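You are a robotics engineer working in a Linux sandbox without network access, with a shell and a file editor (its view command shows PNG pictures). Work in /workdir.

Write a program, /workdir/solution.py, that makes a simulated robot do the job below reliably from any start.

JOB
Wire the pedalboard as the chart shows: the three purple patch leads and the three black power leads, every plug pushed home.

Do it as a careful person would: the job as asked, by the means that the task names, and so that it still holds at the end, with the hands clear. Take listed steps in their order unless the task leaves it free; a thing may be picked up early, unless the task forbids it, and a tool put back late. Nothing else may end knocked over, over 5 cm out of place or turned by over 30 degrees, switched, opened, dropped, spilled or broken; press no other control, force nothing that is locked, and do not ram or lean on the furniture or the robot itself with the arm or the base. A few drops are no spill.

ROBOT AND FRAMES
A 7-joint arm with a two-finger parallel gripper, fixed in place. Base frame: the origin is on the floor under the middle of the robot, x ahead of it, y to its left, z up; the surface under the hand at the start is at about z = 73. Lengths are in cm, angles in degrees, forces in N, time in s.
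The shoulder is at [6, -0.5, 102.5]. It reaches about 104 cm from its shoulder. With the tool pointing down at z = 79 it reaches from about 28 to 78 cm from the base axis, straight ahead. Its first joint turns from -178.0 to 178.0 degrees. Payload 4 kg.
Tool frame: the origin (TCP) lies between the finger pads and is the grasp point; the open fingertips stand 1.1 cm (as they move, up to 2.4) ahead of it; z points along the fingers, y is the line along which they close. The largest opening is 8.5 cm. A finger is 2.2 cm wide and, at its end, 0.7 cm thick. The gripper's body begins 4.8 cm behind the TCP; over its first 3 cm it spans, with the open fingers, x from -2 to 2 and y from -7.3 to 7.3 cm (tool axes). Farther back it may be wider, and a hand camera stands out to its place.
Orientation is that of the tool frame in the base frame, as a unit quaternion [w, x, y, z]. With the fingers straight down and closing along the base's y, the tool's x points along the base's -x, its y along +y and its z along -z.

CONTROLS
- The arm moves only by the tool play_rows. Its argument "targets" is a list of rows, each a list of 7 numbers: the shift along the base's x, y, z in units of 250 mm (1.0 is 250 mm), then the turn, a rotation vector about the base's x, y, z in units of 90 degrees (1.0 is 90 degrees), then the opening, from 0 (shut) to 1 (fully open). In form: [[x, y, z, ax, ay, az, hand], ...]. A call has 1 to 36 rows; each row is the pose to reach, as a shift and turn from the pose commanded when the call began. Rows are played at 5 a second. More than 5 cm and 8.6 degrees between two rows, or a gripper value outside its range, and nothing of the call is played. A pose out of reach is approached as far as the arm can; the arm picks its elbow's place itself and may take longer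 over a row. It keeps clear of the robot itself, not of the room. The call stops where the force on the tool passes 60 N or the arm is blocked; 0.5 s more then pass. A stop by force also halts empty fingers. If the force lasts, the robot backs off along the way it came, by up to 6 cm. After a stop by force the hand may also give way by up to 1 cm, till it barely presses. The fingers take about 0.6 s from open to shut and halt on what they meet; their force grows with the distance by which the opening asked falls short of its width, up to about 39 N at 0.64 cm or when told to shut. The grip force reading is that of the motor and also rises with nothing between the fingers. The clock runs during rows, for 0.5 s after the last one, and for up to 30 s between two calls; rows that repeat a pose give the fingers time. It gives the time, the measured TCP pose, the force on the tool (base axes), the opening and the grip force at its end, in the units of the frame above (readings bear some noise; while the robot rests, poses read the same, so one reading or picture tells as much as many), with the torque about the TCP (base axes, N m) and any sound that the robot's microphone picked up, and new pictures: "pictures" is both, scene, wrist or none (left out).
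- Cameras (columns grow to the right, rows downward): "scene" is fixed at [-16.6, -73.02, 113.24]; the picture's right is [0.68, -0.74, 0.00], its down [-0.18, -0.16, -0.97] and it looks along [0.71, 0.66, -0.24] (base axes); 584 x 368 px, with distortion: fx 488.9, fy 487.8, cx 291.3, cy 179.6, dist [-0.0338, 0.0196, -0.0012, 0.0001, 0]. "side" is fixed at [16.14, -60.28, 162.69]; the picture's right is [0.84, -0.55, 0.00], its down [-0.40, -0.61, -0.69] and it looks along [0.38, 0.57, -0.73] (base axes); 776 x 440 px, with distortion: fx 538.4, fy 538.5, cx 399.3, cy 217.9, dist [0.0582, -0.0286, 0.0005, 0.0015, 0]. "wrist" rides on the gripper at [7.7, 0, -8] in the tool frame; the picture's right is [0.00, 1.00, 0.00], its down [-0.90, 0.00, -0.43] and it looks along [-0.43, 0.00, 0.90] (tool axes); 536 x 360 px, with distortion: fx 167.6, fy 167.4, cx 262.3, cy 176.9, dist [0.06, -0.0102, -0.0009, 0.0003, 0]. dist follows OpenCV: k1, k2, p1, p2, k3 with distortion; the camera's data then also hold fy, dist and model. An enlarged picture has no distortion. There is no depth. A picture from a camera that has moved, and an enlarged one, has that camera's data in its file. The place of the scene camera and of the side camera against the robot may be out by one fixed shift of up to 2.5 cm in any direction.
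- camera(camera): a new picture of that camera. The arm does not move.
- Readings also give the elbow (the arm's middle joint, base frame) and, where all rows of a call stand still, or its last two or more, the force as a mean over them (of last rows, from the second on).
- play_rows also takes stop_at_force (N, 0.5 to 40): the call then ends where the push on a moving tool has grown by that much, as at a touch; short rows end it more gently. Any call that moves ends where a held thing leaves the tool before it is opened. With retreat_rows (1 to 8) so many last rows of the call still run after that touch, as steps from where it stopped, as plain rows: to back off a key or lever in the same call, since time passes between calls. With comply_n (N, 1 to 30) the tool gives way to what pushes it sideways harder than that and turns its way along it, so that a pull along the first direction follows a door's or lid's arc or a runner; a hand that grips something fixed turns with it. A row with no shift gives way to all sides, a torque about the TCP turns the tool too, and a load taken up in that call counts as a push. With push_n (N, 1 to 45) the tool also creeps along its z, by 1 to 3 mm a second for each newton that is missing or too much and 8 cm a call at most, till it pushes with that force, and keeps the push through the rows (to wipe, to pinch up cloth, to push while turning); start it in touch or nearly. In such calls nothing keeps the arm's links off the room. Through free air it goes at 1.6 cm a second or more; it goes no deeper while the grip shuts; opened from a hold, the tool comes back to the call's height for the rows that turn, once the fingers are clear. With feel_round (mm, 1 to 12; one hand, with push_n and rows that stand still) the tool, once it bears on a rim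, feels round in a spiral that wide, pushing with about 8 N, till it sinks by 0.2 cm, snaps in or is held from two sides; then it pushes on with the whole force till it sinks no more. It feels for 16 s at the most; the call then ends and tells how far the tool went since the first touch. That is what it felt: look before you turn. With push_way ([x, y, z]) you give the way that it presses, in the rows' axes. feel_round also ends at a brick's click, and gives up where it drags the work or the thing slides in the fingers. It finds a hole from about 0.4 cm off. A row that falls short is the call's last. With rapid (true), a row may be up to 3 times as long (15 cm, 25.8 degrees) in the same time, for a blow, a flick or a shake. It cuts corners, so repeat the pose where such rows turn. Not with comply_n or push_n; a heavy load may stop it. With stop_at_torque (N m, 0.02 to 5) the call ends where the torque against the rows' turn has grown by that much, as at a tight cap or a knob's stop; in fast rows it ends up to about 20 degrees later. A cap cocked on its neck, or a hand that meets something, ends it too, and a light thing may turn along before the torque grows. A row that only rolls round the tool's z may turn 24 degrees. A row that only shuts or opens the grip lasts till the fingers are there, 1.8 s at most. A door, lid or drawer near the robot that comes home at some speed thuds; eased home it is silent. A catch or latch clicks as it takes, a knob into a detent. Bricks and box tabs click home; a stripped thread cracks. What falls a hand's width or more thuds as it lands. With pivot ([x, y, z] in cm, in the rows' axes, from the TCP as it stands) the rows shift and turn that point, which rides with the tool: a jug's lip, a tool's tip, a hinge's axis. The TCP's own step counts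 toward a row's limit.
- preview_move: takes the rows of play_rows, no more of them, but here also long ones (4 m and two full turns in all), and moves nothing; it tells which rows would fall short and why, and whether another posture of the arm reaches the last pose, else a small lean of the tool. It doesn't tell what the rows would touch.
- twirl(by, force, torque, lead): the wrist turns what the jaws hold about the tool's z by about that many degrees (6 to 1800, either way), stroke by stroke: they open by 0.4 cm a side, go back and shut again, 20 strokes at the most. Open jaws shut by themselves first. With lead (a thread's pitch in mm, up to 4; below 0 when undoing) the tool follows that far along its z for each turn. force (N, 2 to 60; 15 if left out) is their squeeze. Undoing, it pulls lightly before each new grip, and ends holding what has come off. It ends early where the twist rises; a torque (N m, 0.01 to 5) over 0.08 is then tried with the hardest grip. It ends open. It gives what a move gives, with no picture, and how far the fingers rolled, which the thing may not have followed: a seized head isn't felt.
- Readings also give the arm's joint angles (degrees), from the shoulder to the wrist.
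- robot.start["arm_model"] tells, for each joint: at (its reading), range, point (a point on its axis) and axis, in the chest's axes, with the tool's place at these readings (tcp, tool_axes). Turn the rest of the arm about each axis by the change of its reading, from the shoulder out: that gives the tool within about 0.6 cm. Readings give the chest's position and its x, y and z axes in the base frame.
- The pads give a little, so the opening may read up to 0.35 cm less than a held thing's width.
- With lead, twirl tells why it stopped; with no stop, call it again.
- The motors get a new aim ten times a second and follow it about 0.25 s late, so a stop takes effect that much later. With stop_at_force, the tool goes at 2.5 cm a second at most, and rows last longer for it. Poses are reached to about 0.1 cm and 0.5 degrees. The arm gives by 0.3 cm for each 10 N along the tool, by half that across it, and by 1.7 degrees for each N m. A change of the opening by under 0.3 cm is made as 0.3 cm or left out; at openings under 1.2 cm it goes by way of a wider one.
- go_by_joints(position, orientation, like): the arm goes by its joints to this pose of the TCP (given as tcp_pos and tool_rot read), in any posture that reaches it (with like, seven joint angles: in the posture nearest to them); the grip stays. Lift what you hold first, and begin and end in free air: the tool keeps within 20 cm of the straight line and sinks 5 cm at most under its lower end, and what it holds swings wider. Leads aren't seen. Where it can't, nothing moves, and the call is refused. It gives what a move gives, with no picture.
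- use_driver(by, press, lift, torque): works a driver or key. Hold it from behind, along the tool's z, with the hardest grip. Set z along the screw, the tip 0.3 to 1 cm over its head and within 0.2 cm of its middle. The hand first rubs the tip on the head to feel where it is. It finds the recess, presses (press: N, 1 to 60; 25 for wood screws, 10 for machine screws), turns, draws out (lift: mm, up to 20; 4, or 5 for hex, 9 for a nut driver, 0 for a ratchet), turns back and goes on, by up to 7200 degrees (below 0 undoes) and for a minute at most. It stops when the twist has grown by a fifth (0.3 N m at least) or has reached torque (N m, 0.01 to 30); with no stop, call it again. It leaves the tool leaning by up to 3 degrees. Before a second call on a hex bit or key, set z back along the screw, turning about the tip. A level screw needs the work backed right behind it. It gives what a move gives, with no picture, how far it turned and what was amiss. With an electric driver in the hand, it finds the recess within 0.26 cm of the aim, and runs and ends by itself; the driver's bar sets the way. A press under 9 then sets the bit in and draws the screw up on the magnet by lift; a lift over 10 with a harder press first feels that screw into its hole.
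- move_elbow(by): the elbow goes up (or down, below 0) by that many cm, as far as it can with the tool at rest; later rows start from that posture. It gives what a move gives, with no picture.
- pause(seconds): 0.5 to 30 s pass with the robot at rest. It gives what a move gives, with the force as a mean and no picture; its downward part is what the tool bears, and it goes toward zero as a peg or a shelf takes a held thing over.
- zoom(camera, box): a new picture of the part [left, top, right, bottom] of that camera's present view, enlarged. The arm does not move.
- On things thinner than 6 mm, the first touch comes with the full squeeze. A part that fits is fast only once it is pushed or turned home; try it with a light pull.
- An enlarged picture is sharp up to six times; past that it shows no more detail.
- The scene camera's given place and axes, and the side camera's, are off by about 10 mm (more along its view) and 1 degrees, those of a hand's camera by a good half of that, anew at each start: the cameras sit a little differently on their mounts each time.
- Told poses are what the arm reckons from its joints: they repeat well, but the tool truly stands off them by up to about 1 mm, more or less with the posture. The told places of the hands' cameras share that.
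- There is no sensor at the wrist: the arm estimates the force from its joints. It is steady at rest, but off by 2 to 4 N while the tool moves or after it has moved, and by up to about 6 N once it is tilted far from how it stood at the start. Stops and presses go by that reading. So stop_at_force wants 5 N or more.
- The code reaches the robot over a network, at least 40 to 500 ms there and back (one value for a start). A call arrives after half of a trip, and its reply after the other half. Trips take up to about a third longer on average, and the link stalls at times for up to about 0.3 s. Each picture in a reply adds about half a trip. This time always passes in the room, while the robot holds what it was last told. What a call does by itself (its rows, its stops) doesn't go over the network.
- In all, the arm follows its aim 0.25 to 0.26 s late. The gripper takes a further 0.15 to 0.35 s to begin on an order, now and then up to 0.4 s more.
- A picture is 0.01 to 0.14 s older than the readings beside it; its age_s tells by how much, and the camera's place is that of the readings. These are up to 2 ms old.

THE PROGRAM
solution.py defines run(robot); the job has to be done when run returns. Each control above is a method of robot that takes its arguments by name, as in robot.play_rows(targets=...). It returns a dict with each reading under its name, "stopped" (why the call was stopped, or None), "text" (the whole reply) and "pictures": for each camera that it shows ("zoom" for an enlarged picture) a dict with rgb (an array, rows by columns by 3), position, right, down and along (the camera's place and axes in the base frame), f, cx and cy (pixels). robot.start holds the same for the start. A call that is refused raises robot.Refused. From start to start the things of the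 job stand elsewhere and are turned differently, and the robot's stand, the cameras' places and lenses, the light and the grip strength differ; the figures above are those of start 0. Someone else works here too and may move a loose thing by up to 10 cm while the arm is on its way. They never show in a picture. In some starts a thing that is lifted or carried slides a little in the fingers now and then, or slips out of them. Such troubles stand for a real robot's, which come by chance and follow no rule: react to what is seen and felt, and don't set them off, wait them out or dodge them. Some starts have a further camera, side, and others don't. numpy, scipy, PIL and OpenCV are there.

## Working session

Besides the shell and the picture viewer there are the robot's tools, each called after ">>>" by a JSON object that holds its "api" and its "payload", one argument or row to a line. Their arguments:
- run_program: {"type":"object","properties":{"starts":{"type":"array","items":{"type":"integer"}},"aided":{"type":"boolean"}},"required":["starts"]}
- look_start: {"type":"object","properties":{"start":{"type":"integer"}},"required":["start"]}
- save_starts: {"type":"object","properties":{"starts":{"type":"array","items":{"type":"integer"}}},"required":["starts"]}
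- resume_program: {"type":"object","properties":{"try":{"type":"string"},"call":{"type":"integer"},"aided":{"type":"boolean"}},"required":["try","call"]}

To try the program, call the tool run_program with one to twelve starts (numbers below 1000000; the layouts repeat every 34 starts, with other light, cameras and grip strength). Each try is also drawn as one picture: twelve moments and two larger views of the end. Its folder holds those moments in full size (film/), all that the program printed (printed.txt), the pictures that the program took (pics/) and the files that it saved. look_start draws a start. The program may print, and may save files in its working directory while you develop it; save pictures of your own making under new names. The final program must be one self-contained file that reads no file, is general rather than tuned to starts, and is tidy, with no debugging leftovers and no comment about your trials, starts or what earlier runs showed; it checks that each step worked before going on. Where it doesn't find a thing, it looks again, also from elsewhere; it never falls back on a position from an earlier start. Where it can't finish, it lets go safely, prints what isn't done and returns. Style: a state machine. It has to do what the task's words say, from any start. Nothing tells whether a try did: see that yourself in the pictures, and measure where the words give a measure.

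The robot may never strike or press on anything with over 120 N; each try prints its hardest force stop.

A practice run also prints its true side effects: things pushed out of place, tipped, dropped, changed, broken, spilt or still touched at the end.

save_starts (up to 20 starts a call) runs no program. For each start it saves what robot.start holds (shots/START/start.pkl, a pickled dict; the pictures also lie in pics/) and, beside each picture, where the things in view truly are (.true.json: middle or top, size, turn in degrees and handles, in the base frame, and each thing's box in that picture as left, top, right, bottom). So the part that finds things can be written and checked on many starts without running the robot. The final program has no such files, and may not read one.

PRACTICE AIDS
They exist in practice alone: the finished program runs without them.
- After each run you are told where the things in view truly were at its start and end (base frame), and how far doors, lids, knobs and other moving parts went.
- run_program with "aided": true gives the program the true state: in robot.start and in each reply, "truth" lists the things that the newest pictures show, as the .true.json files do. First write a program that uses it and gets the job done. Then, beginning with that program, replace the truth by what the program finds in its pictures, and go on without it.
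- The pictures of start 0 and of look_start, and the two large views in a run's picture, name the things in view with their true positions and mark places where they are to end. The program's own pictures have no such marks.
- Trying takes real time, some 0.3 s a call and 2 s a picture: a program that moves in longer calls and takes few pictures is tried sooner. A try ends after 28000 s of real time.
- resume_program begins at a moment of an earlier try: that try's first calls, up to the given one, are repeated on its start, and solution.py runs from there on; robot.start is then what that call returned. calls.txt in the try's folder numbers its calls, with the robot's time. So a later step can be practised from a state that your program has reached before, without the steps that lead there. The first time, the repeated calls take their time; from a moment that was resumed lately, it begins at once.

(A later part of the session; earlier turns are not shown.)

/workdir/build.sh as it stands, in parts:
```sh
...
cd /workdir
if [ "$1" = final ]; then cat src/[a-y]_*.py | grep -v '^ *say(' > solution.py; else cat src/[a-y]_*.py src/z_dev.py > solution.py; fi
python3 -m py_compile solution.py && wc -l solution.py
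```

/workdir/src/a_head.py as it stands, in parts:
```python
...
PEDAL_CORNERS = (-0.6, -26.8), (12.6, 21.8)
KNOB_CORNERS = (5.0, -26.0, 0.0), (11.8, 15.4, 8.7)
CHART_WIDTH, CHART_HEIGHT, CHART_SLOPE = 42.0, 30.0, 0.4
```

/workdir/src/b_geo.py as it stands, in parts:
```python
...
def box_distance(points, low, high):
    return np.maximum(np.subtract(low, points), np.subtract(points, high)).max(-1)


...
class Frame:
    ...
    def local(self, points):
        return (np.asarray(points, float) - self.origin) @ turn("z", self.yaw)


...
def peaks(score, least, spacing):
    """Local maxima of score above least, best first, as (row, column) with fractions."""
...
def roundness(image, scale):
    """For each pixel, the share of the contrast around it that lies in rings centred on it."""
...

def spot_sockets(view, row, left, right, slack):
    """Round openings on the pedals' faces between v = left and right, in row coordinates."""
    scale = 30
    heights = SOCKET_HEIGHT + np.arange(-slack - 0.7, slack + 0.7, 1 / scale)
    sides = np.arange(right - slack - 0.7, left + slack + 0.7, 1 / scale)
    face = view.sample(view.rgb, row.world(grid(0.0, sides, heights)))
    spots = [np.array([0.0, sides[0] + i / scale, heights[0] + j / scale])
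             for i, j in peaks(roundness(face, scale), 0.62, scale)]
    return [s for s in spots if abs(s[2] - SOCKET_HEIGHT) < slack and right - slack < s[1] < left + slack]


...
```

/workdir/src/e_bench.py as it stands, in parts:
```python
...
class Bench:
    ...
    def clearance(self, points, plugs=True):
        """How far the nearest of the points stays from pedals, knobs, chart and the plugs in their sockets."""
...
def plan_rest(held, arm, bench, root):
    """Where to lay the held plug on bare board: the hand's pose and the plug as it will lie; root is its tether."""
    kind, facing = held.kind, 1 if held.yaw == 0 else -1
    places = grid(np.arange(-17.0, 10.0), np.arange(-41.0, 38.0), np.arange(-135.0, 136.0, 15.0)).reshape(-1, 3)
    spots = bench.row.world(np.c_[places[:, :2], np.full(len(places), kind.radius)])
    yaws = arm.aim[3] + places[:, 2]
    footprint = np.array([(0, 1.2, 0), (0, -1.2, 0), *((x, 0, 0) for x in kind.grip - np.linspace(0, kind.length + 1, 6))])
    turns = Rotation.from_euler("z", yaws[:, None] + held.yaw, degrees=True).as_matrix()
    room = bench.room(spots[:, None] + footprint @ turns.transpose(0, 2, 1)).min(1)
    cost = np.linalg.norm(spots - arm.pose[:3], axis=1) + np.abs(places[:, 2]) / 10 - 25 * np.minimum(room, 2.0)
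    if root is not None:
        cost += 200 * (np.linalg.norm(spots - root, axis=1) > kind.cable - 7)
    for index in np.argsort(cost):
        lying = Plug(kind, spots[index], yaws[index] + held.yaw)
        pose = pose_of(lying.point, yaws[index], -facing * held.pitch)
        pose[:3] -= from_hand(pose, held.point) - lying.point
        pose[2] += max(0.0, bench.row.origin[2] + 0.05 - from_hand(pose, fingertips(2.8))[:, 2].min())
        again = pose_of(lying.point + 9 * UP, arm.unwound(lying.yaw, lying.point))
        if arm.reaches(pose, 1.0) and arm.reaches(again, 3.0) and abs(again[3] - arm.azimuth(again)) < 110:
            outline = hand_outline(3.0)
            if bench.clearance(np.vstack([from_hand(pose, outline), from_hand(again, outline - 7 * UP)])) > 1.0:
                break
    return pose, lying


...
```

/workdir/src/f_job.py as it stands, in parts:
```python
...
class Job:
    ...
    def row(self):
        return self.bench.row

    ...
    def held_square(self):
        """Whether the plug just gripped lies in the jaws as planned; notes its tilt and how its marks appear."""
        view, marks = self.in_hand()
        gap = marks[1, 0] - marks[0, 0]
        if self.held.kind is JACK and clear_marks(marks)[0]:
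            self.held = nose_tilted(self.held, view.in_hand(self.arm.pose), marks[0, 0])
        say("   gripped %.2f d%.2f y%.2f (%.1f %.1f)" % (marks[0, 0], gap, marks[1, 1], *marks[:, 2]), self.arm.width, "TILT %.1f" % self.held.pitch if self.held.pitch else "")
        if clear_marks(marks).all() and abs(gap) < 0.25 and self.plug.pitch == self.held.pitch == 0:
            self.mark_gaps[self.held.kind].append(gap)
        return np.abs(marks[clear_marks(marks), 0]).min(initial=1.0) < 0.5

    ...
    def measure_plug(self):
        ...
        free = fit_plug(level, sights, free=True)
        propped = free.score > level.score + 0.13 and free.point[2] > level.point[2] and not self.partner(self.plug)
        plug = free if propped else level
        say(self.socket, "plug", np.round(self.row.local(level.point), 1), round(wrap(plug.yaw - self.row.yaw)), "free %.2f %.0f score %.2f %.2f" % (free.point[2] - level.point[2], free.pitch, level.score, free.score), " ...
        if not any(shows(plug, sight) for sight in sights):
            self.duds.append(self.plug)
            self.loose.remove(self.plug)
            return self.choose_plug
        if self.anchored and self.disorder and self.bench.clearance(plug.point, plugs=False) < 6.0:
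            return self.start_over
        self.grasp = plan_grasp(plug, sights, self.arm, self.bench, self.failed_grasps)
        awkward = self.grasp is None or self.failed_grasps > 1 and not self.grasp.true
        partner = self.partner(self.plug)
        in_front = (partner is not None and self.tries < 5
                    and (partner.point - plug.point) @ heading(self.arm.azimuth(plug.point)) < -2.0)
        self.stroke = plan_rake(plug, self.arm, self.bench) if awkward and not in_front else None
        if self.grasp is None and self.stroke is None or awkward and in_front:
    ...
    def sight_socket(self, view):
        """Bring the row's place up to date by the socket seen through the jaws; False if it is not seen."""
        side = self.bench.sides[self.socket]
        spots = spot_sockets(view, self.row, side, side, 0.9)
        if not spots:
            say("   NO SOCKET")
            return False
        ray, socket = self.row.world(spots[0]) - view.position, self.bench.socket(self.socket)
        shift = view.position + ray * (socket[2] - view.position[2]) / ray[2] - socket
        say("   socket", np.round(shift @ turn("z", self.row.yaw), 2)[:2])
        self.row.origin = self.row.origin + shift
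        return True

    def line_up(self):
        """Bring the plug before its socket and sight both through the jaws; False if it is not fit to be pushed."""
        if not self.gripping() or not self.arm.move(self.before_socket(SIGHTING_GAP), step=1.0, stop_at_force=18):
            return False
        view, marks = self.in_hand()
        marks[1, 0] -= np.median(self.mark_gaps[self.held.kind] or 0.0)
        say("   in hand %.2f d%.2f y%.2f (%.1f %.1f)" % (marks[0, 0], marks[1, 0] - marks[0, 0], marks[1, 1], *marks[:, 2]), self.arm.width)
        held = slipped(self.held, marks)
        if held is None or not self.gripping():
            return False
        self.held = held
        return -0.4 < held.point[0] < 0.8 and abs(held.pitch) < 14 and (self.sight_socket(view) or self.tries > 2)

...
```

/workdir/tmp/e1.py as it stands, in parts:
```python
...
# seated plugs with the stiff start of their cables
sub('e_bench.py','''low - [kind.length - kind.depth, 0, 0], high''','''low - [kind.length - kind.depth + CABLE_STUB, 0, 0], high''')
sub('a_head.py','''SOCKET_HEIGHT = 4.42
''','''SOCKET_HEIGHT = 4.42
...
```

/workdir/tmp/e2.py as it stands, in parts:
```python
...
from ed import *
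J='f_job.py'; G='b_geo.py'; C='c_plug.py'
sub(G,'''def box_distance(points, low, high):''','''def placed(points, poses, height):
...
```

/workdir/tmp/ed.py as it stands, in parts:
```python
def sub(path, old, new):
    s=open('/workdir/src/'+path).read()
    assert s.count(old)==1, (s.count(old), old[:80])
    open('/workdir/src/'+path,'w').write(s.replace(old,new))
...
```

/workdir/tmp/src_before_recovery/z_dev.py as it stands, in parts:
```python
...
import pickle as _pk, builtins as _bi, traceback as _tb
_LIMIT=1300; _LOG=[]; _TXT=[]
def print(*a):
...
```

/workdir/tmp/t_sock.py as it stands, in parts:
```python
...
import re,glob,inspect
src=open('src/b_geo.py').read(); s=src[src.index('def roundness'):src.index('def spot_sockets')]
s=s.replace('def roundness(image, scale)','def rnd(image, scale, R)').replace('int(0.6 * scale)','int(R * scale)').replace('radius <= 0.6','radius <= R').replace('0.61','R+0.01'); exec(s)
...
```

```bash
cd /workdir && python3 - <<'EOF'
import sys; sys.path.insert(0,'tmp')
from ed import *
J='f_job.py'; G='b_geo.py'
sub(G,'def spot_sockets(view, row, left, right, slack):','def spot_sockets(view, row, left, right, slack, least=0.62):')
sub(G,'peaks(roundness(face, scale), 0.62, scale)','peaks(roundness(face, scale), least, scale)')
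sub(J,'''        spots = spot_sockets(view, self.row, side, side, 0.9)
''','''        spots = spot_sockets(view, self.row, side, side, 0.9) or spot_sockets(view, self.row, side, side, 0.35, 0.33)
''')
sub(J,'(self.sight_socket(view) or self.tries > 2)','(self.sight_socket(view) or self.tries > 1)')
sub(J,'.min(initial=1.0) < 0.5','.min(initial=1.0) < 0.7')
sub('e_bench.py','''    if root is not None:
        cost += 200''','''    cost += 20 * (box_distance(places[:, :2], *APRON_CORNERS) < 0)
    if root is not None:
        cost += 200''')
sub('a_head.py','''KNOB_CORNERS =''','''APRON_CORNERS = (-8.5, -26.8), (0.0, 21.8)
KNOB_CORNERS =''')
sub(J,'''        if self.anchored and self.disorder and self.bench.clearance(plug.point, plugs=False) < 6.0:''','''        if self.anchored and self.disorder and box_distance(self.row.local(plug.point)[:2], *APRON_CORNERS) < -1.5:''')
sub('z_dev.py','_LIMIT=1300','_LIMIT=1600')
EOF
./build.sh
```

```text
1607 solution.py
```

>>> {"api": "run_program", "payload": {
  "starts": [34,42,46,47,48,49,50,51,52,53,54,55]
}}

```text
start 34: the program ran to its end; ended at 849 s after 467 calls; force stops 0; side effects: none; picture: runs/023_start34/film.png
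truly, at the start (base frame, cm): purple patch lead middle [74.1, 40.4, 73.3]; purple jack plug middle [70.8, 29.9, 73.6], turned 151.0 degrees; purple jack plug middle [67.1, 31.9, 73.6], turned 151.0 degrees; purple patch lead middle [44.2, 37.0, 74.5]; purple jack plug middle [55.1, 38.9, 74.8], turned -91.0 degrees; purple jack plug middle [55.0, 34.7, 74.8], turned -91.0 degrees; purple patch lead middle [33.8, 22.8, 74.5]; purple jack plug middle [35.7, 12.0, 74.8], turned 179.0 degrees; purple jack plug middle [31.5, 12.0, 74.8], turned 179.0 degrees; black power lead middle [33.0, -15.3, 74.5]; black power plug middle [31.1, -4.1, 74.8], turned -1.0 degrees; black power plug middle [35.3, -4.2, 74.8], turned -1.0 degrees; black power lead middle [68.6, -38.9, 73.3]; black power plug middle [71.4, -27.8, 73.6], turned -25.0 degrees; black power plug middle [75.2, -29.6, 73.6], turned -25.0 degrees; black power lead middle [43.5, -29.0, 74.5]
truly, at the end (base frame, cm): purple patch lead middle [36.8, 23.1, 76.5]; purple jack plug middle [47.2, 25.5, 78.5], turned -91.0 degrees; purple jack plug middle [47.2, 20.6, 78.5], turned -91.0 degrees; purple patch lead middle [35.9, -9.1, 76.8]; purple jack plug middle [46.5, -7.4, 78.5], turned -92.0 degrees; purple jack plug middle [46.3, -11.8, 78.5], turned -91.0 degrees; purple patch lead middle [37.3, 6.8, 76.4]; purple jack plug middle [47.0, 14.4, 78.5], turned -91.0 degrees; purple jack plug middle [46.7, -1.2, 78.5], turned -92.0 degrees; black power lead middle [35.6, 3.1, 76.4]; black power plug middle [46.2, 9.7, 78.5], turned -91.0 degrees; black power plug middle [45.9, -4.3, 78.5], turned -92.0 degrees; black power lead middle [36.1, 11.2, 77.0]; black power plug middle [46.4, 17.5, 78.4], turned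 -96.0 degrees; black power plug middle [46.1, 3.5, 78.4], turned 87.0 degrees; black power lead middle [36.4, -3.8, 76.6]
[468 848s] All six leads are plugged in.

start 42: the program ran to its end; ended at 812 s after 411 calls; force stops 0; side effects: none; picture: runs/023_start42/film.png
truly, at the start (base frame, cm): purple patch lead middle [33.9, 73.5, 73.3]; purple jack plug middle [41.1, 65.2, 73.6], turned -150.0 degrees; purple jack plug middle [37.4, 63.1, 73.6], turned -150.0 degrees; purple patch lead middle [18.4, 51.0, 74.5]; purple jack plug middle [24.5, 60.2, 74.8], turned -45.0 degrees; purple jack plug middle [27.5, 57.2, 74.8], turned -45.0 degrees; purple patch lead middle [21.6, 33.7, 74.5]; purple jack plug middle [30.7, 27.6, 74.8], turned -135.0 degrees; purple jack plug middle [27.8, 24.6, 74.8], turned -135.0 degrees; black power lead middle [48.7, 6.9, 74.5]; black power plug middle [39.2, 13.3, 74.8], turned 45.0 degrees; black power plug middle [42.2, 16.2, 74.8], turned 45.0 degrees; black power lead middle [84.4, 15.0, 73.3]; black power plug middle [76.1, 22.9, 73.6], turned 35.0 degrees; black power plug middle [79.6, 25.3, 73.6], turned 35.0 degrees; black power lead middle [65.8, 5.1, 74.5]
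truly, at the end (base frame, cm): purple patch lead middle [23.4, 36.2, 76.5]; purple jack plug middle [28.9, 45.4, 78.5], turned -45.0 degrees; purple jack plug middle [32.4, 41.9, 78.5], turned -45.0 degrees; purple patch lead middle [46.2, 13.3, 76.7]; purple jack plug middle [52.2, 22.2, 78.5], turned -45.0 degrees; purple jack plug middle [55.3, 19.0, 78.5], turned -45.0 degrees; purple patch lead middle [35.6, 25.2, 76.4]; purple jack plug middle [36.8, 37.5, 78.5], turned -45.0 degrees; purple jack plug middle [47.8, 26.5, 78.5], turned -45.0 degrees; black power lead middle [36.8, 21.6, 76.4]; black power plug middle [39.6, 33.7, 78.5], turned -44.0 degrees; black power plug middle [49.5, 23.9, 78.5], turned -45.0 degrees; black power lead middle [32.2, 26.3, 76.9]; black power plug middle [34.1, 39.2, 78.5], turned 138.0 degrees; black power plug middle [44.0, 29.4, 78.5], turned 136.0 degrees; black power lead middle [42.7, 17.2, 76.6]
[412 812s] All six leads are plugged in.

start 46: the program ran to its end; ended at 733 s after 389 calls; force stops 0; side effects: none; picture: runs/023_start46/film.png
truly, at the start (base frame, cm): purple patch lead middle [69.4, 31.6, 73.3]; purple jack plug middle [69.0, 20.6, 73.6], turned 167.0 degrees; purple jack plug middle [64.9, 21.5, 73.6], turned 167.0 degrees; purple patch lead middle [43.1, 25.4, 74.5]; purple jack plug middle [53.9, 27.6, 74.8], turned -90.0 degrees; purple jack plug middle [53.9, 23.4, 74.8], turned -90.0 degrees; purple patch lead middle [33.1, 10.9, 74.5]; purple jack plug middle [35.2, 0.1, 74.8], turned -180.0 degrees; purple jack plug middle [31.0, 0.1, 74.8], turned -180.0 degrees; black power lead middle [33.2, -27.2, 74.5]; black power plug middle [31.1, -16.0, 74.8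], turned 0.0 degrees; black power plug middle [35.3, -16.0, 74.8], turned 0.0 degrees; black power lead middle [65.3, -47.8, 73.3]; black power plug middle [65.9, -36.4, 73.6], turned -14.0 degrees; black power plug middle [69.9, -37.4, 73.6], turned -14.0 degrees; black power lead middle [44.1, -40.6, 74.5]
truly, at the end (base frame, cm): purple patch lead middle [36.1, 11.3, 76.4]; purple jack plug middle [46.5, 14.0, 78.5], turned -90.0 degrees; purple jack plug middle [46.5, 9.1, 78.5], turned -90.0 degrees; purple patch lead middle [36.0, -20.9, 76.8]; purple jack plug middle [46.5, -18.9, 78.5], turned -90.0 degrees; purple jack plug middle [46.4, -23.4, 78.5], turned -90.0 degrees; purple patch lead middle [36.9, -5.0, 76.4]; purple jack plug middle [46.4, 2.8, 78.5], turned -90.0 degrees; purple jack plug middle [46.5, -12.7, 78.5], turned -90.0 degrees; black power lead middle [35.3, -8.7, 76.4]; black power plug middle [45.8, -1.9, 78.5], turned -90.0 degrees; black power plug middle [45.8, -15.8, 78.5], turned -90.0 degrees; black power lead middle [35.4, -1.0, 76.9]; black power plug middle [45.8, 5.9, 78.5], turned -90.0 degrees; black power plug middle [45.8, -8.0, 78.5], turned 90.0 degrees; black power lead middle [36.3, -15.7, 76.6]
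[390 733s] All six leads are plugged in.

start 47: the program ran to its end; ended at 706 s after 386 calls; force stops 0; side effects: none; picture: runs/023_start47/film.png
truly, at the start (base frame, cm): purple patch lead middle [74.1, 42.0, 73.3]; purple jack plug middle [73.1, 31.1, 73.6], turned 163.0 degrees; purple jack plug middle [69.0, 32.3, 73.6], turned 163.0 degrees; purple patch lead middle [42.4, 36.3, 74.5]; purple jack plug middle [53.1, 38.7, 74.8], turned -89.0 degrees; purple jack plug middle [53.2, 34.5, 74.8], turned -89.0 degrees; purple patch lead middle [32.7, 21.6, 74.5]; purple jack plug middle [35.1, 10.9, 74.8], turned -179.0 degrees; purple jack plug middle [30.9, 10.8, 74.8], turned -179.0 degrees; black power lead middle [33.7, -16.5, 74.5]; black power plug middle [31.3, -5.4, 74.8], turned 1.0 degrees; black power plug middle [35.5, -5.3, 74.8], turned 1.0 degrees; black power lead middle [73.7, -36.7, 73.3]; black power plug middle [66.9, -27.5, 73.6], turned 26.0 degrees; black power plug middle [70.7, -25.7, 73.6], turned 26.0 degrees; black power lead middle [44.8, -29.7, 74.5]
truly, at the end (base frame, cm): purple patch lead middle [35.6, 22.1, 76.5]; purple jack plug middle [46.0, 24.9, 78.5], turned -89.0 degrees; purple jack plug middle [46.1, 20.0, 78.5], turned -88.0 degrees; purple patch lead middle [36.3, -10.3, 76.7]; purple jack plug middle [46.7, -8.0, 78.5], turned -89.0 degrees; purple jack plug middle [46.9, -12.4, 78.5], turned -89.0 degrees; purple patch lead middle [36.8, 5.7, 76.4]; purple jack plug middle [46.2, 13.8, 78.5], turned -89.0 degrees; purple jack plug middle [46.7, -1.8, 78.5], turned -89.0 degrees; black power lead middle [35.4, 2.1, 76.2]; black power plug middle [45.7, 9.1, 78.5],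 turned -88.0 degrees; black power plug middle [46.0, -4.9, 78.5], turned -89.0 degrees; black power lead middle [35.1, 9.8, 76.6]; black power plug middle [45.5, 16.9, 78.5], turned -89.0 degrees; black power plug middle [45.8, 2.9, 78.5], turned -89.0 degrees; black power lead middle [36.5, -4.8, 76.5]
[387 706s] All six leads are plugged in.

start 48: the program ran to its end; ended at 786 s after 426 calls; force stops 0; side effects: none; picture: runs/023_start48/film.png
truly, at the start (base frame, cm): purple patch lead middle [33.5, 81.6, 73.3]; purple jack plug middle [43.3, 76.4, 73.6], turned -129.0 degrees; purple jack plug middle [40.6, 73.2, 73.6], turned -129.0 degrees; purple patch lead middle [18.3, 57.0, 74.5]; purple jack plug middle [24.6, 66.1, 74.8], turned -46.0 degrees; purple jack plug middle [27.5, 63.1, 74.8], turned -46.0 degrees; purple patch lead middle [21.3, 39.6, 74.5]; purple jack plug middle [30.3, 33.4, 74.8], turned -136.0 degrees; purple jack plug middle [27.3, 30.5, 74.8], turned -136.0 degrees; black power lead middle [48.0, 12.4, 74.5]; black power plug middle [38.6, 18.9, 74.8], turned 44.0 degrees; black power plug middle [41.6, 21.9, 74.8], turned 44.0 degrees; black power lead middle [90.5, 28.0, 73.3]; black power plug middle [80.7, 33.8, 73.6], turned 48.0 degrees; black power plug middle [83.5, 37.0, 73.6], turned 49.0 degrees; black power lead middle [65.1, 10.4, 74.5]
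truly, at the end (base frame, cm): purple patch lead middle [23.0, 42.1, 76.5]; purple jack plug middle [28.7, 51.1, 78.5], turned -46.0 degrees; purple jack plug middle [32.1, 47.6, 78.5], turned -46.0 degrees; purple patch lead middle [45.6, 18.8, 76.7]; purple jack plug middle [51.8, 27.6, 78.5], turned -46.0 degrees; purple jack plug middle [54.8, 24.4, 78.5], turned -46.0 degrees; purple patch lead middle [35.1, 30.9, 76.4]; purple jack plug middle [36.5, 43.2, 78.5], turned -46.0 degrees; purple jack plug middle [47.4, 32.0, 78.5], turned -46.0 degrees; black power lead middle [36.5, 27.1, 76.3]; black power plug middle [39.3, 39.3, 78.5], turned -46.0 degrees; black power plug middle [49.1, 29.3, 78.5], turned -47.0 degrees; black power lead middle [31.3, 33.2, 77.1]; black power plug middle [43.6, 34.9, 78.5], turned -46.0 degrees; black power plug middle [33.8, 44.9, 78.5], turned -45.0 degrees; black power lead middle [42.1, 22.8, 76.5]
[427 786s] All six leads are plugged in.

start 49: the program ran to its end; ended at 772 s after 408 calls; force stops 0; side effects: none; picture: runs/023_start49/film.png
truly, at the start (base frame, cm): purple patch lead middle [20.6, 75.6, 73.3]; purple jack plug middle [31.3, 73.9, 73.6], turned -106.0 degrees; purple jack plug middle [30.1, 69.9, 73.6], turned -106.0 degrees; purple patch lead middle [11.5, 55.8, 74.5]; purple jack plug middle [17.6, 65.0, 74.8], turned -45.0 degrees; purple jack plug middle [20.6, 62.0, 74.8], turned -45.0 degrees; purple patch lead middle [14.7, 38.5, 74.5]; purple jack plug middle [23.9, 32.4, 74.8], turned -135.0 degrees; purple jack plug middle [21.0, 29.4, 74.8], turned -135.0 degrees; black power lead middle [41.9, 11.7, 74.5]; black power plug middle [32.4, 18.1, 74.8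], turned 45.0 degrees; black power plug middle [35.4, 21.0, 74.8], turned 45.0 degrees; black power lead middle [73.8, 23.7, 73.3]; black power plug middle [65.9, 31.9, 73.6], turned 33.0 degrees; black power plug middle [69.4, 34.2, 73.6], turned 33.0 degrees; black power lead middle [59.0, 10.0, 74.5]
truly, at the end (base frame, cm): purple patch lead middle [16.1, 41.4, 76.5]; purple jack plug middle [22.0, 50.1, 78.5], turned -45.0 degrees; purple jack plug middle [25.5, 46.7, 78.5], turned -45.0 degrees; purple patch lead middle [39.4, 18.0, 76.8]; purple jack plug middle [45.4, 27.0, 78.5], turned -45.0 degrees; purple jack plug middle [48.5, 23.8, 78.5], turned -45.0 degrees; purple patch lead middle [28.7, 30.0, 76.4]; purple jack plug middle [29.9, 42.3, 78.5], turned -45.0 degrees; purple jack plug middle [41.0, 31.3, 78.5], turned -45.0 degrees; black power lead middle [30.2, 26.2, 76.3]; black power plug middle [32.8, 38.5, 78.5], turned -45.0 degrees; black power plug middle [42.7, 28.7, 78.5], turned -45.0 degrees; black power lead middle [25.0, 31.7, 77.1]; black power plug middle [27.2, 44.0, 78.5], turned 136.0 degrees; black power plug middle [37.2, 34.1, 78.5], turned 135.0 degrees; black power lead middle [35.9, 22.0, 76.6]
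[409 772s] All six leads are plugged in.

start 50: the program ran to its end; ended at 823 s after 412 calls; force stops 0; side effects: none; picture: runs/023_start50/film.png
truly, at the start (base frame, cm): purple patch lead middle [36.2, 81.1, 73.3]; purple jack plug middle [43.4, 72.8, 73.6], turned -150.0 degrees; purple jack plug middle [39.8, 70.7, 73.6], turned -150.0 degrees; purple patch lead middle [15.7, 51.6, 74.5]; purple jack plug middle [21.8, 60.8, 74.8], turned -45.0 degrees; purple jack plug middle [24.8, 57.8, 74.8], turned -45.0 degrees; purple patch lead middle [18.9, 34.3, 74.5]; purple jack plug middle [28.1, 28.2, 74.8], turned -135.0 degrees; purple jack plug middle [25.2, 25.3, 74.8], turned -135.0 degrees; black power lead middle [46.1, 7.5, 74.5]; black power plug middle [36.7, 13.9, 74.8], turned 45.0 degrees; black power plug middle [39.6, 16.9, 74.8], turned 45.0 degrees; black power lead middle [81.8, 18.8, 73.3]; black power plug middle [72.6, 25.5, 73.6], turned 43.0 degrees; black power plug middle [75.6, 28.4, 73.6], turned 43.0 degrees; black power lead middle [63.3, 5.8, 74.5]
truly, at the end (base frame, cm): purple patch lead middle [20.8, 36.7, 76.5]; purple jack plug middle [26.2, 45.9, 78.5], turned -45.0 degrees; purple jack plug middle [29.7, 42.5, 78.5], turned -45.0 degrees; purple patch lead middle [43.7, 13.9, 76.7]; purple jack plug middle [49.6, 22.8, 78.5], turned -45.0 degrees; purple jack plug middle [52.8, 19.7, 78.5], turned -45.0 degrees; purple patch lead middle [33.0, 25.8, 76.4]; purple jack plug middle [34.1, 38.1, 78.5], turned -45.0 degrees; purple jack plug middle [45.2, 27.2, 78.5], turned -45.0 degrees; black power lead middle [34.5, 22.1, 76.3]; black power plug middle [37.0, 34.3, 78.5], turned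 -45.0 degrees; black power plug middle [47.0, 24.5, 78.5], turned -45.0 degrees; black power lead middle [29.1, 27.4, 76.6]; black power plug middle [31.4, 39.8, 78.5], turned -44.0 degrees; black power plug middle [41.4, 30.0, 78.5], turned 134.0 degrees; black power lead middle [40.2, 17.8, 76.5]
[413 823s] All six leads are plugged in.

start 51: the program ran to its end; ended at 698 s after 391 calls; force stops 0; side effects: none; picture: runs/023_start51/film.png
truly, at the start (base frame, cm): purple patch lead middle [67.6, 46.7, 73.3]; purple jack plug middle [69.7, 35.9, 73.6], turned 180.0 degrees; purple jack plug middle [65.5, 35.9, 73.6], turned 180.0 degrees; purple patch lead middle [44.2, 34.1, 74.5]; purple jack plug middle [55.1, 36.1, 74.8], turned -91.0 degrees; purple jack plug middle [55.0, 31.9, 74.8], turned -91.0 degrees; purple patch lead middle [34.0, 19.8, 74.5]; purple jack plug middle [36.0, 9.0, 74.8], turned 179.0 degrees; purple jack plug middle [31.8, 9.0, 74.8], turned 179.0 degrees; black power lead middle [33.6, -18.3, 74.5]; black power plug middle [31.6, -7.1, 74.8], turned -1.0 degrees; black power plug middle [35.8, -7.2, 74.8], turned -1.0 degrees; black power lead middle [66.2, -33.0, 73.3]; black power plug middle [69.6, -22.2, 73.6], turned -28.0 degrees; black power plug middle [73.3, -24.1, 73.6], turned -28.0 degrees; black power lead middle [44.3, -31.9, 74.5]
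truly, at the end (base frame, cm): purple patch lead middle [37.1, 20.0, 76.5]; purple jack plug middle [47.5, 22.6, 78.5], turned -91.0 degrees; purple jack plug middle [47.5, 17.7, 78.5], turned -91.0 degrees; purple patch lead middle [36.5, -12.2, 76.7]; purple jack plug middle [47.1, -10.3, 78.5], turned -91.0 degrees; purple jack plug middle [47.0, -14.7, 78.5], turned -91.0 degrees; purple patch lead middle [37.6, 3.8, 76.4]; purple jack plug middle [47.3, 11.5, 78.5], turned -91.0 degrees; purple jack plug middle [47.1, -4.1, 78.5], turned -91.0 degrees; black power lead middle [36.0, 0.1, 76.3]; black power plug middle [46.6, 6.8, 78.5], turned -91.0 degrees; black power plug middle [46.4, -7.2, 78.5], turned -91.0 degrees; black power lead middle [36.2, 7.0, 77.0]; black power plug middle [46.7, 14.6, 78.5], turned 89.0 degrees; black power plug middle [46.5, 0.6, 78.5], turned 89.0 degrees; black power lead middle [36.9, -6.8, 76.6]
[392 698s] All six leads are plugged in.

start 52: the program ran to its end; ended at 778 s after 394 calls; force stops 0; side effects: none; picture: runs/023_start52/film.png
truly, at the start (base frame, cm): purple patch lead middle [67.2, 42.8, 73.3]; purple jack plug middle [68.6, 31.9, 73.6], turned 176.0 degrees; purple jack plug middle [64.4, 32.2, 73.6], turned 176.0 degrees; purple patch lead middle [43.4, 31.4, 74.5]; purple jack plug middle [54.2, 33.6, 74.8], turned -90.0 degrees; purple jack plug middle [54.3, 29.4, 74.8], turned -89.0 degrees; purple patch lead middle [33.6, 16.8, 74.5]; purple jack plug middle [35.8, 6.0, 74.8], turned -180.0 degrees; purple jack plug middle [31.6, 6.0, 74.8], turned -179.0 degrees; black power lead middle [34.0, -21.3, 74.5]; black power plug middle [31.8, -10.1, 74.8], turned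 0.0 degrees; black power plug middle [36.0, -10.1, 74.8], turned 1.0 degrees; black power lead middle [69.8, -41.9, 73.3]; black power plug middle [68.3, -30.6, 73.6], turned -3.0 degrees; black power plug middle [72.5, -30.9, 73.6], turned -3.0 degrees; black power lead middle [45.0, -34.6, 74.5]
truly, at the end (base frame, cm): purple patch lead middle [36.6, 17.0, 76.5]; purple jack plug middle [46.9, 19.9, 78.5], turned -89.0 degrees; purple jack plug middle [47.0, 15.0, 78.5], turned -89.0 degrees; purple patch lead middle [36.8, -14.8, 76.6]; purple jack plug middle [47.2, -12.9, 78.5], turned -90.0 degrees; purple jack plug middle [47.3, -17.3, 78.5], turned -89.0 degrees; purple patch lead middle [37.6, 0.9, 76.4]; purple jack plug middle [47.1, 8.8, 78.5], turned -89.0 degrees; purple jack plug middle [47.3, -6.7, 78.5], turned -90.0 degrees; black power lead middle [35.9, -2.8, 76.3]; black power plug middle [46.4, 4.1, 78.5], turned -89.0 degrees; black power plug middle [46.5, -9.8, 78.5], turned -91.0 degrees; black power lead middle [36.2, 5.4, 77.0]; black power plug middle [46.3, 11.9, 78.4], turned -94.0 degrees; black power plug middle [46.4, -2.0, 78.4], turned 89.0 degrees; black power lead middle [37.0, -9.8, 76.5]
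[395 777s] All six leads are plugged in.

start 53: the program ran to its end; ended at 785 s after 368 calls; force stops 0; side effects: none; picture: runs/023_start53/film.png
truly, at the start (base frame, cm): purple patch lead middle [64.8, 47.3, 73.3]; purple jack plug middle [69.8, 37.5, 73.6], turned -164.0 degrees; purple jack plug middle [65.8, 36.3, 73.6], turned -164.0 degrees; purple patch lead middle [42.7, 36.6, 74.5]; purple jack plug middle [53.5, 38.7, 74.8], turned -90.0 degrees; purple jack plug middle [53.5, 34.5, 74.8], turned -90.0 degrees; purple patch lead middle [32.6, 22.2, 74.5]; purple jack plug middle [34.7, 11.4, 74.8], turned 180.0 degrees; purple jack plug middle [30.5, 11.4, 74.8], turned 180.0 degrees; black power lead middle [32.5, -15.9, 74.5]; black power plug middle [30.4, -4.7, 74.8], turned 0.0 degrees; black power plug middle [34.6, -4.7, 74.8], turned 0.0 degrees; black power lead middle [70.8, -38.4, 73.3]; black power plug middle [65.1, -28.5, 73.6], turned 19.0 degrees; black power plug middle [69.1, -27.2, 73.6], turned 19.0 degrees; black power lead middle [43.3, -29.4, 74.5]
truly, at the end (base frame, cm): purple patch lead middle [35.7, 22.4, 76.5]; purple jack plug middle [46.0, 25.1, 78.5], turned -90.0 degrees; purple jack plug middle [46.0, 20.3, 78.5], turned -90.0 degrees; purple patch lead middle [35.3, -9.7, 76.8]; purple jack plug middle [45.8, -7.7, 78.5], turned -90.0 degrees; purple jack plug middle [45.9, -12.1, 78.5], turned -90.0 degrees; purple patch lead middle [36.3, 6.3, 76.4]; purple jack plug middle [45.9, 14.0, 78.5], turned -90.0 degrees; purple jack plug middle [45.9, -1.5, 78.5], turned -91.0 degrees; black power lead middle [34.7, 2.5, 76.2]; black power plug middle [45.2, 9.3, 78.5], turned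 -90.0 degrees; black power plug middle [45.2, -4.6, 78.5], turned -91.0 degrees; black power lead middle [34.7, 10.2, 76.4]; black power plug middle [45.3, 17.1, 78.5], turned -91.0 degrees; black power plug middle [45.2, 3.2, 78.5], turned -90.0 degrees; black power lead middle [35.7, -4.4, 76.5]
[369 785s] All six leads are plugged in.

start 54: the program ran to its end; ended at 680 s after 404 calls; force stops 0; side effects: none; picture: runs/023_start54/film.png
truly, at the start (base frame, cm): purple patch lead middle [72.2, 35.5, 73.3]; purple jack plug middle [70.5, 24.6, 73.6], turned 160.0 degrees; purple jack plug middle [66.6, 26.0, 73.6], turned 160.0 degrees; purple patch lead middle [43.6, 22.7, 74.5]; purple jack plug middle [54.4, 24.8, 74.8], turned -90.0 degrees; purple jack plug middle [54.4, 20.6, 74.8], turned -90.0 degrees; purple patch lead middle [33.5, 8.2, 74.5]; purple jack plug middle [35.7, -2.6, 74.8], turned 180.0 degrees; purple jack plug middle [31.5, -2.6, 74.8], turned -180.0 degrees; black power lead middle [33.6, -29.9, 74.5]; black power plug middle [31.5, -18.7, 74.8], turned 0.0 degrees; black power plug middle [35.7, -18.7, 74.8], turned 0.0 degrees; black power lead middle [78.3, -42.4, 73.3]; black power plug middle [71.8, -33.0, 73.6], turned 24.0 degrees; black power plug middle [75.6, -31.3, 73.6], turned 24.0 degrees; black power lead middle [44.4, -43.3, 74.5]
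truly, at the end (base frame, cm): purple patch lead middle [36.5, 8.5, 76.4]; purple jack plug middle [46.9, 11.2, 78.5], turned -90.0 degrees; purple jack plug middle [46.9, 6.3, 78.5], turned -90.0 degrees; purple patch lead middle [36.4, -23.6, 76.8]; purple jack plug middle [47.0, -21.7, 78.5], turned -90.0 degrees; purple jack plug middle [46.8, -26.1, 78.5], turned -90.0 degrees; purple patch lead middle [37.3, -7.7, 76.4]; purple jack plug middle [47.0, 0.1, 78.5], turned -90.0 degrees; purple jack plug middle [46.9, -15.5, 78.5], turned -90.0 degrees; black power lead middle [35.7, -11.4, 76.3]; black power plug middle [46.2, -4.6, 78.5], turned -90.0 degrees; black power plug middle [46.2, -18.6, 78.5], turned -90.0 degrees; black power lead middle [36.9, -3.8, 76.7]; black power plug middle [46.2, -10.7, 78.5], turned -92.0 degrees; black power plug middle [46.2, 3.2, 78.5], turned -90.0 degrees; black power lead middle [36.7, -18.4, 76.6]
[405 680s] All six leads are plugged in.

start 55: the program ran to its end; ended at 78 s after 34 calls; force stops 0; side effects: none; picture: runs/023_start55/film.png
truly, at the start (base frame, cm): purple patch lead middle [31.5, 80.6, 73.3]; purple jack plug middle [42.2, 78.2, 73.6], turned -114.0 degrees; purple jack plug middle [40.6, 74.3, 73.6], turned -114.0 degrees; purple patch lead middle [24.9, 56.3, 74.5]; purple jack plug middle [30.8, 65.6, 74.8], turned -43.0 degrees; purple jack plug middle [33.8, 62.7, 74.8], turned -43.0 degrees; purple patch lead middle [28.5, 39.1, 74.5]; purple jack plug middle [37.9, 33.2, 74.8], turned -133.0 degrees; purple jack plug middle [35.0, 30.1, 74.8], turned -133.0 degrees; black power lead middle [56.3, 12.9, 74.5]; black power plug middle [46.7, 19.1, 74.8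], turned 47.0 degrees; black power plug middle [49.6, 22.1, 74.8], turned 47.0 degrees; black power lead middle [93.2, 26.5, 73.3]; black power plug middle [82.5, 30.5, 73.6], turned 59.0 degrees; black power plug middle [84.7, 34.1, 73.6], turned 59.0 degrees; black power lead middle [73.5, 11.6, 74.5]
truly, at the end (base frame, cm): purple patch lead middle [31.5, 80.6, 73.3]; purple jack plug middle [42.2, 78.2, 73.6], turned -114.0 degrees; purple jack plug middle [40.6, 74.3, 73.6], turned -114.0 degrees; purple patch lead middle [24.9, 56.3, 74.5]; purple jack plug middle [30.8, 65.6, 74.8], turned -43.0 degrees; purple jack plug middle [33.8, 62.7, 74.8], turned -43.0 degrees; purple patch lead middle [28.5, 39.1, 74.5]; purple jack plug middle [37.9, 33.2, 74.8], turned -133.0 degrees; purple jack plug middle [35.0, 30.1, 74.8], turned -133.0 degrees; black power lead middle [56.3, 12.9, 74.5]; black power plug middle [46.7, 19.1, 74.8], turned 47.0 degrees; black power plug middle [49.6, 22.1, 74.8], turned 47.0 degrees; black power lead middle [93.2, 26.5, 73.3]; black power plug middle [82.5, 30.5, 73.6], turned 59.0 degrees; black power plug middle [84.7, 34.1, 73.6], turned 59.0 degrees; black power lead middle [73.5, 11.6, 74.5]
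[35 78s] Not plugged: PHASER IN, BOOST OUT, POWER 9V, PHASER 9V, POWER 12V, REVERB 12V, PHASER OUT, REVERB IN, POWER 18V, BOOST 18V, BOOST IN, INPUT OUT.
```

```bash
cd /workdir && cat runs/023_start55/notes.txt | head -80; cat runs/023_start55/printed.txt; cat runs/023_start55/calls.txt | head -60; wc -l src/*.py
```

```text
[35 78s] Not plugged: PHASER IN, BOOST OUT, POWER 9V, PHASER 9V, POWER 12V, REVERB 12V, PHASER OUT, REVERB IN, POWER 18V, BOOST 18V, BOOST IN, INPUT OUT.
[35 78s] Not plugged: PHASER IN, BOOST OUT, POWER 9V, PHASER 9V, POWER 12V, REVERB 12V, PHASER OUT, REVERB IN, POWER 18V, BOOST 18V, BOOST IN, INPUT OUT.
1 1.9 s play_rows
2 7.3 s play_rows
3 18.8 s go_by_joints
4 22.7 s play_rows
5 24.4 s play_rows
6 24.7 s camera
7 27.8 s play_rows
8 28.1 s camera
9 30.7 s play_rows
10 31.1 s zoom
11 33.9 s play_rows
12 36.9 s play_rows
13 38.5 s play_rows
14 41.1 s play_rows
15 41.4 s zoom
16 44.4 s play_rows
17 44.7 s zoom
18 47.6 s play_rows
19 47.9 s zoom
20 50.9 s play_rows
21 51.2 s zoom
22 54.1 s play_rows
23 54.4 s zoom
24 59.8 s play_rows
25 60.1 s zoom
26 63.1 s play_rows
27 63.4 s zoom
28 66.3 s play_rows
29 66.7 s zoom
30 69.5 s play_rows
31 70.0 s zoom
32 73.0 s play_rows
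33 73.3 s zoom
34 77.9 s play_rows
   44 src/a_head.py
  294 src/b_geo.py
  239 src/c_plug.py
  157 src/d_arm.py
  196 src/e_bench.py
  643 src/f_job.py
   34 src/z_dev.py
 1607 total
```

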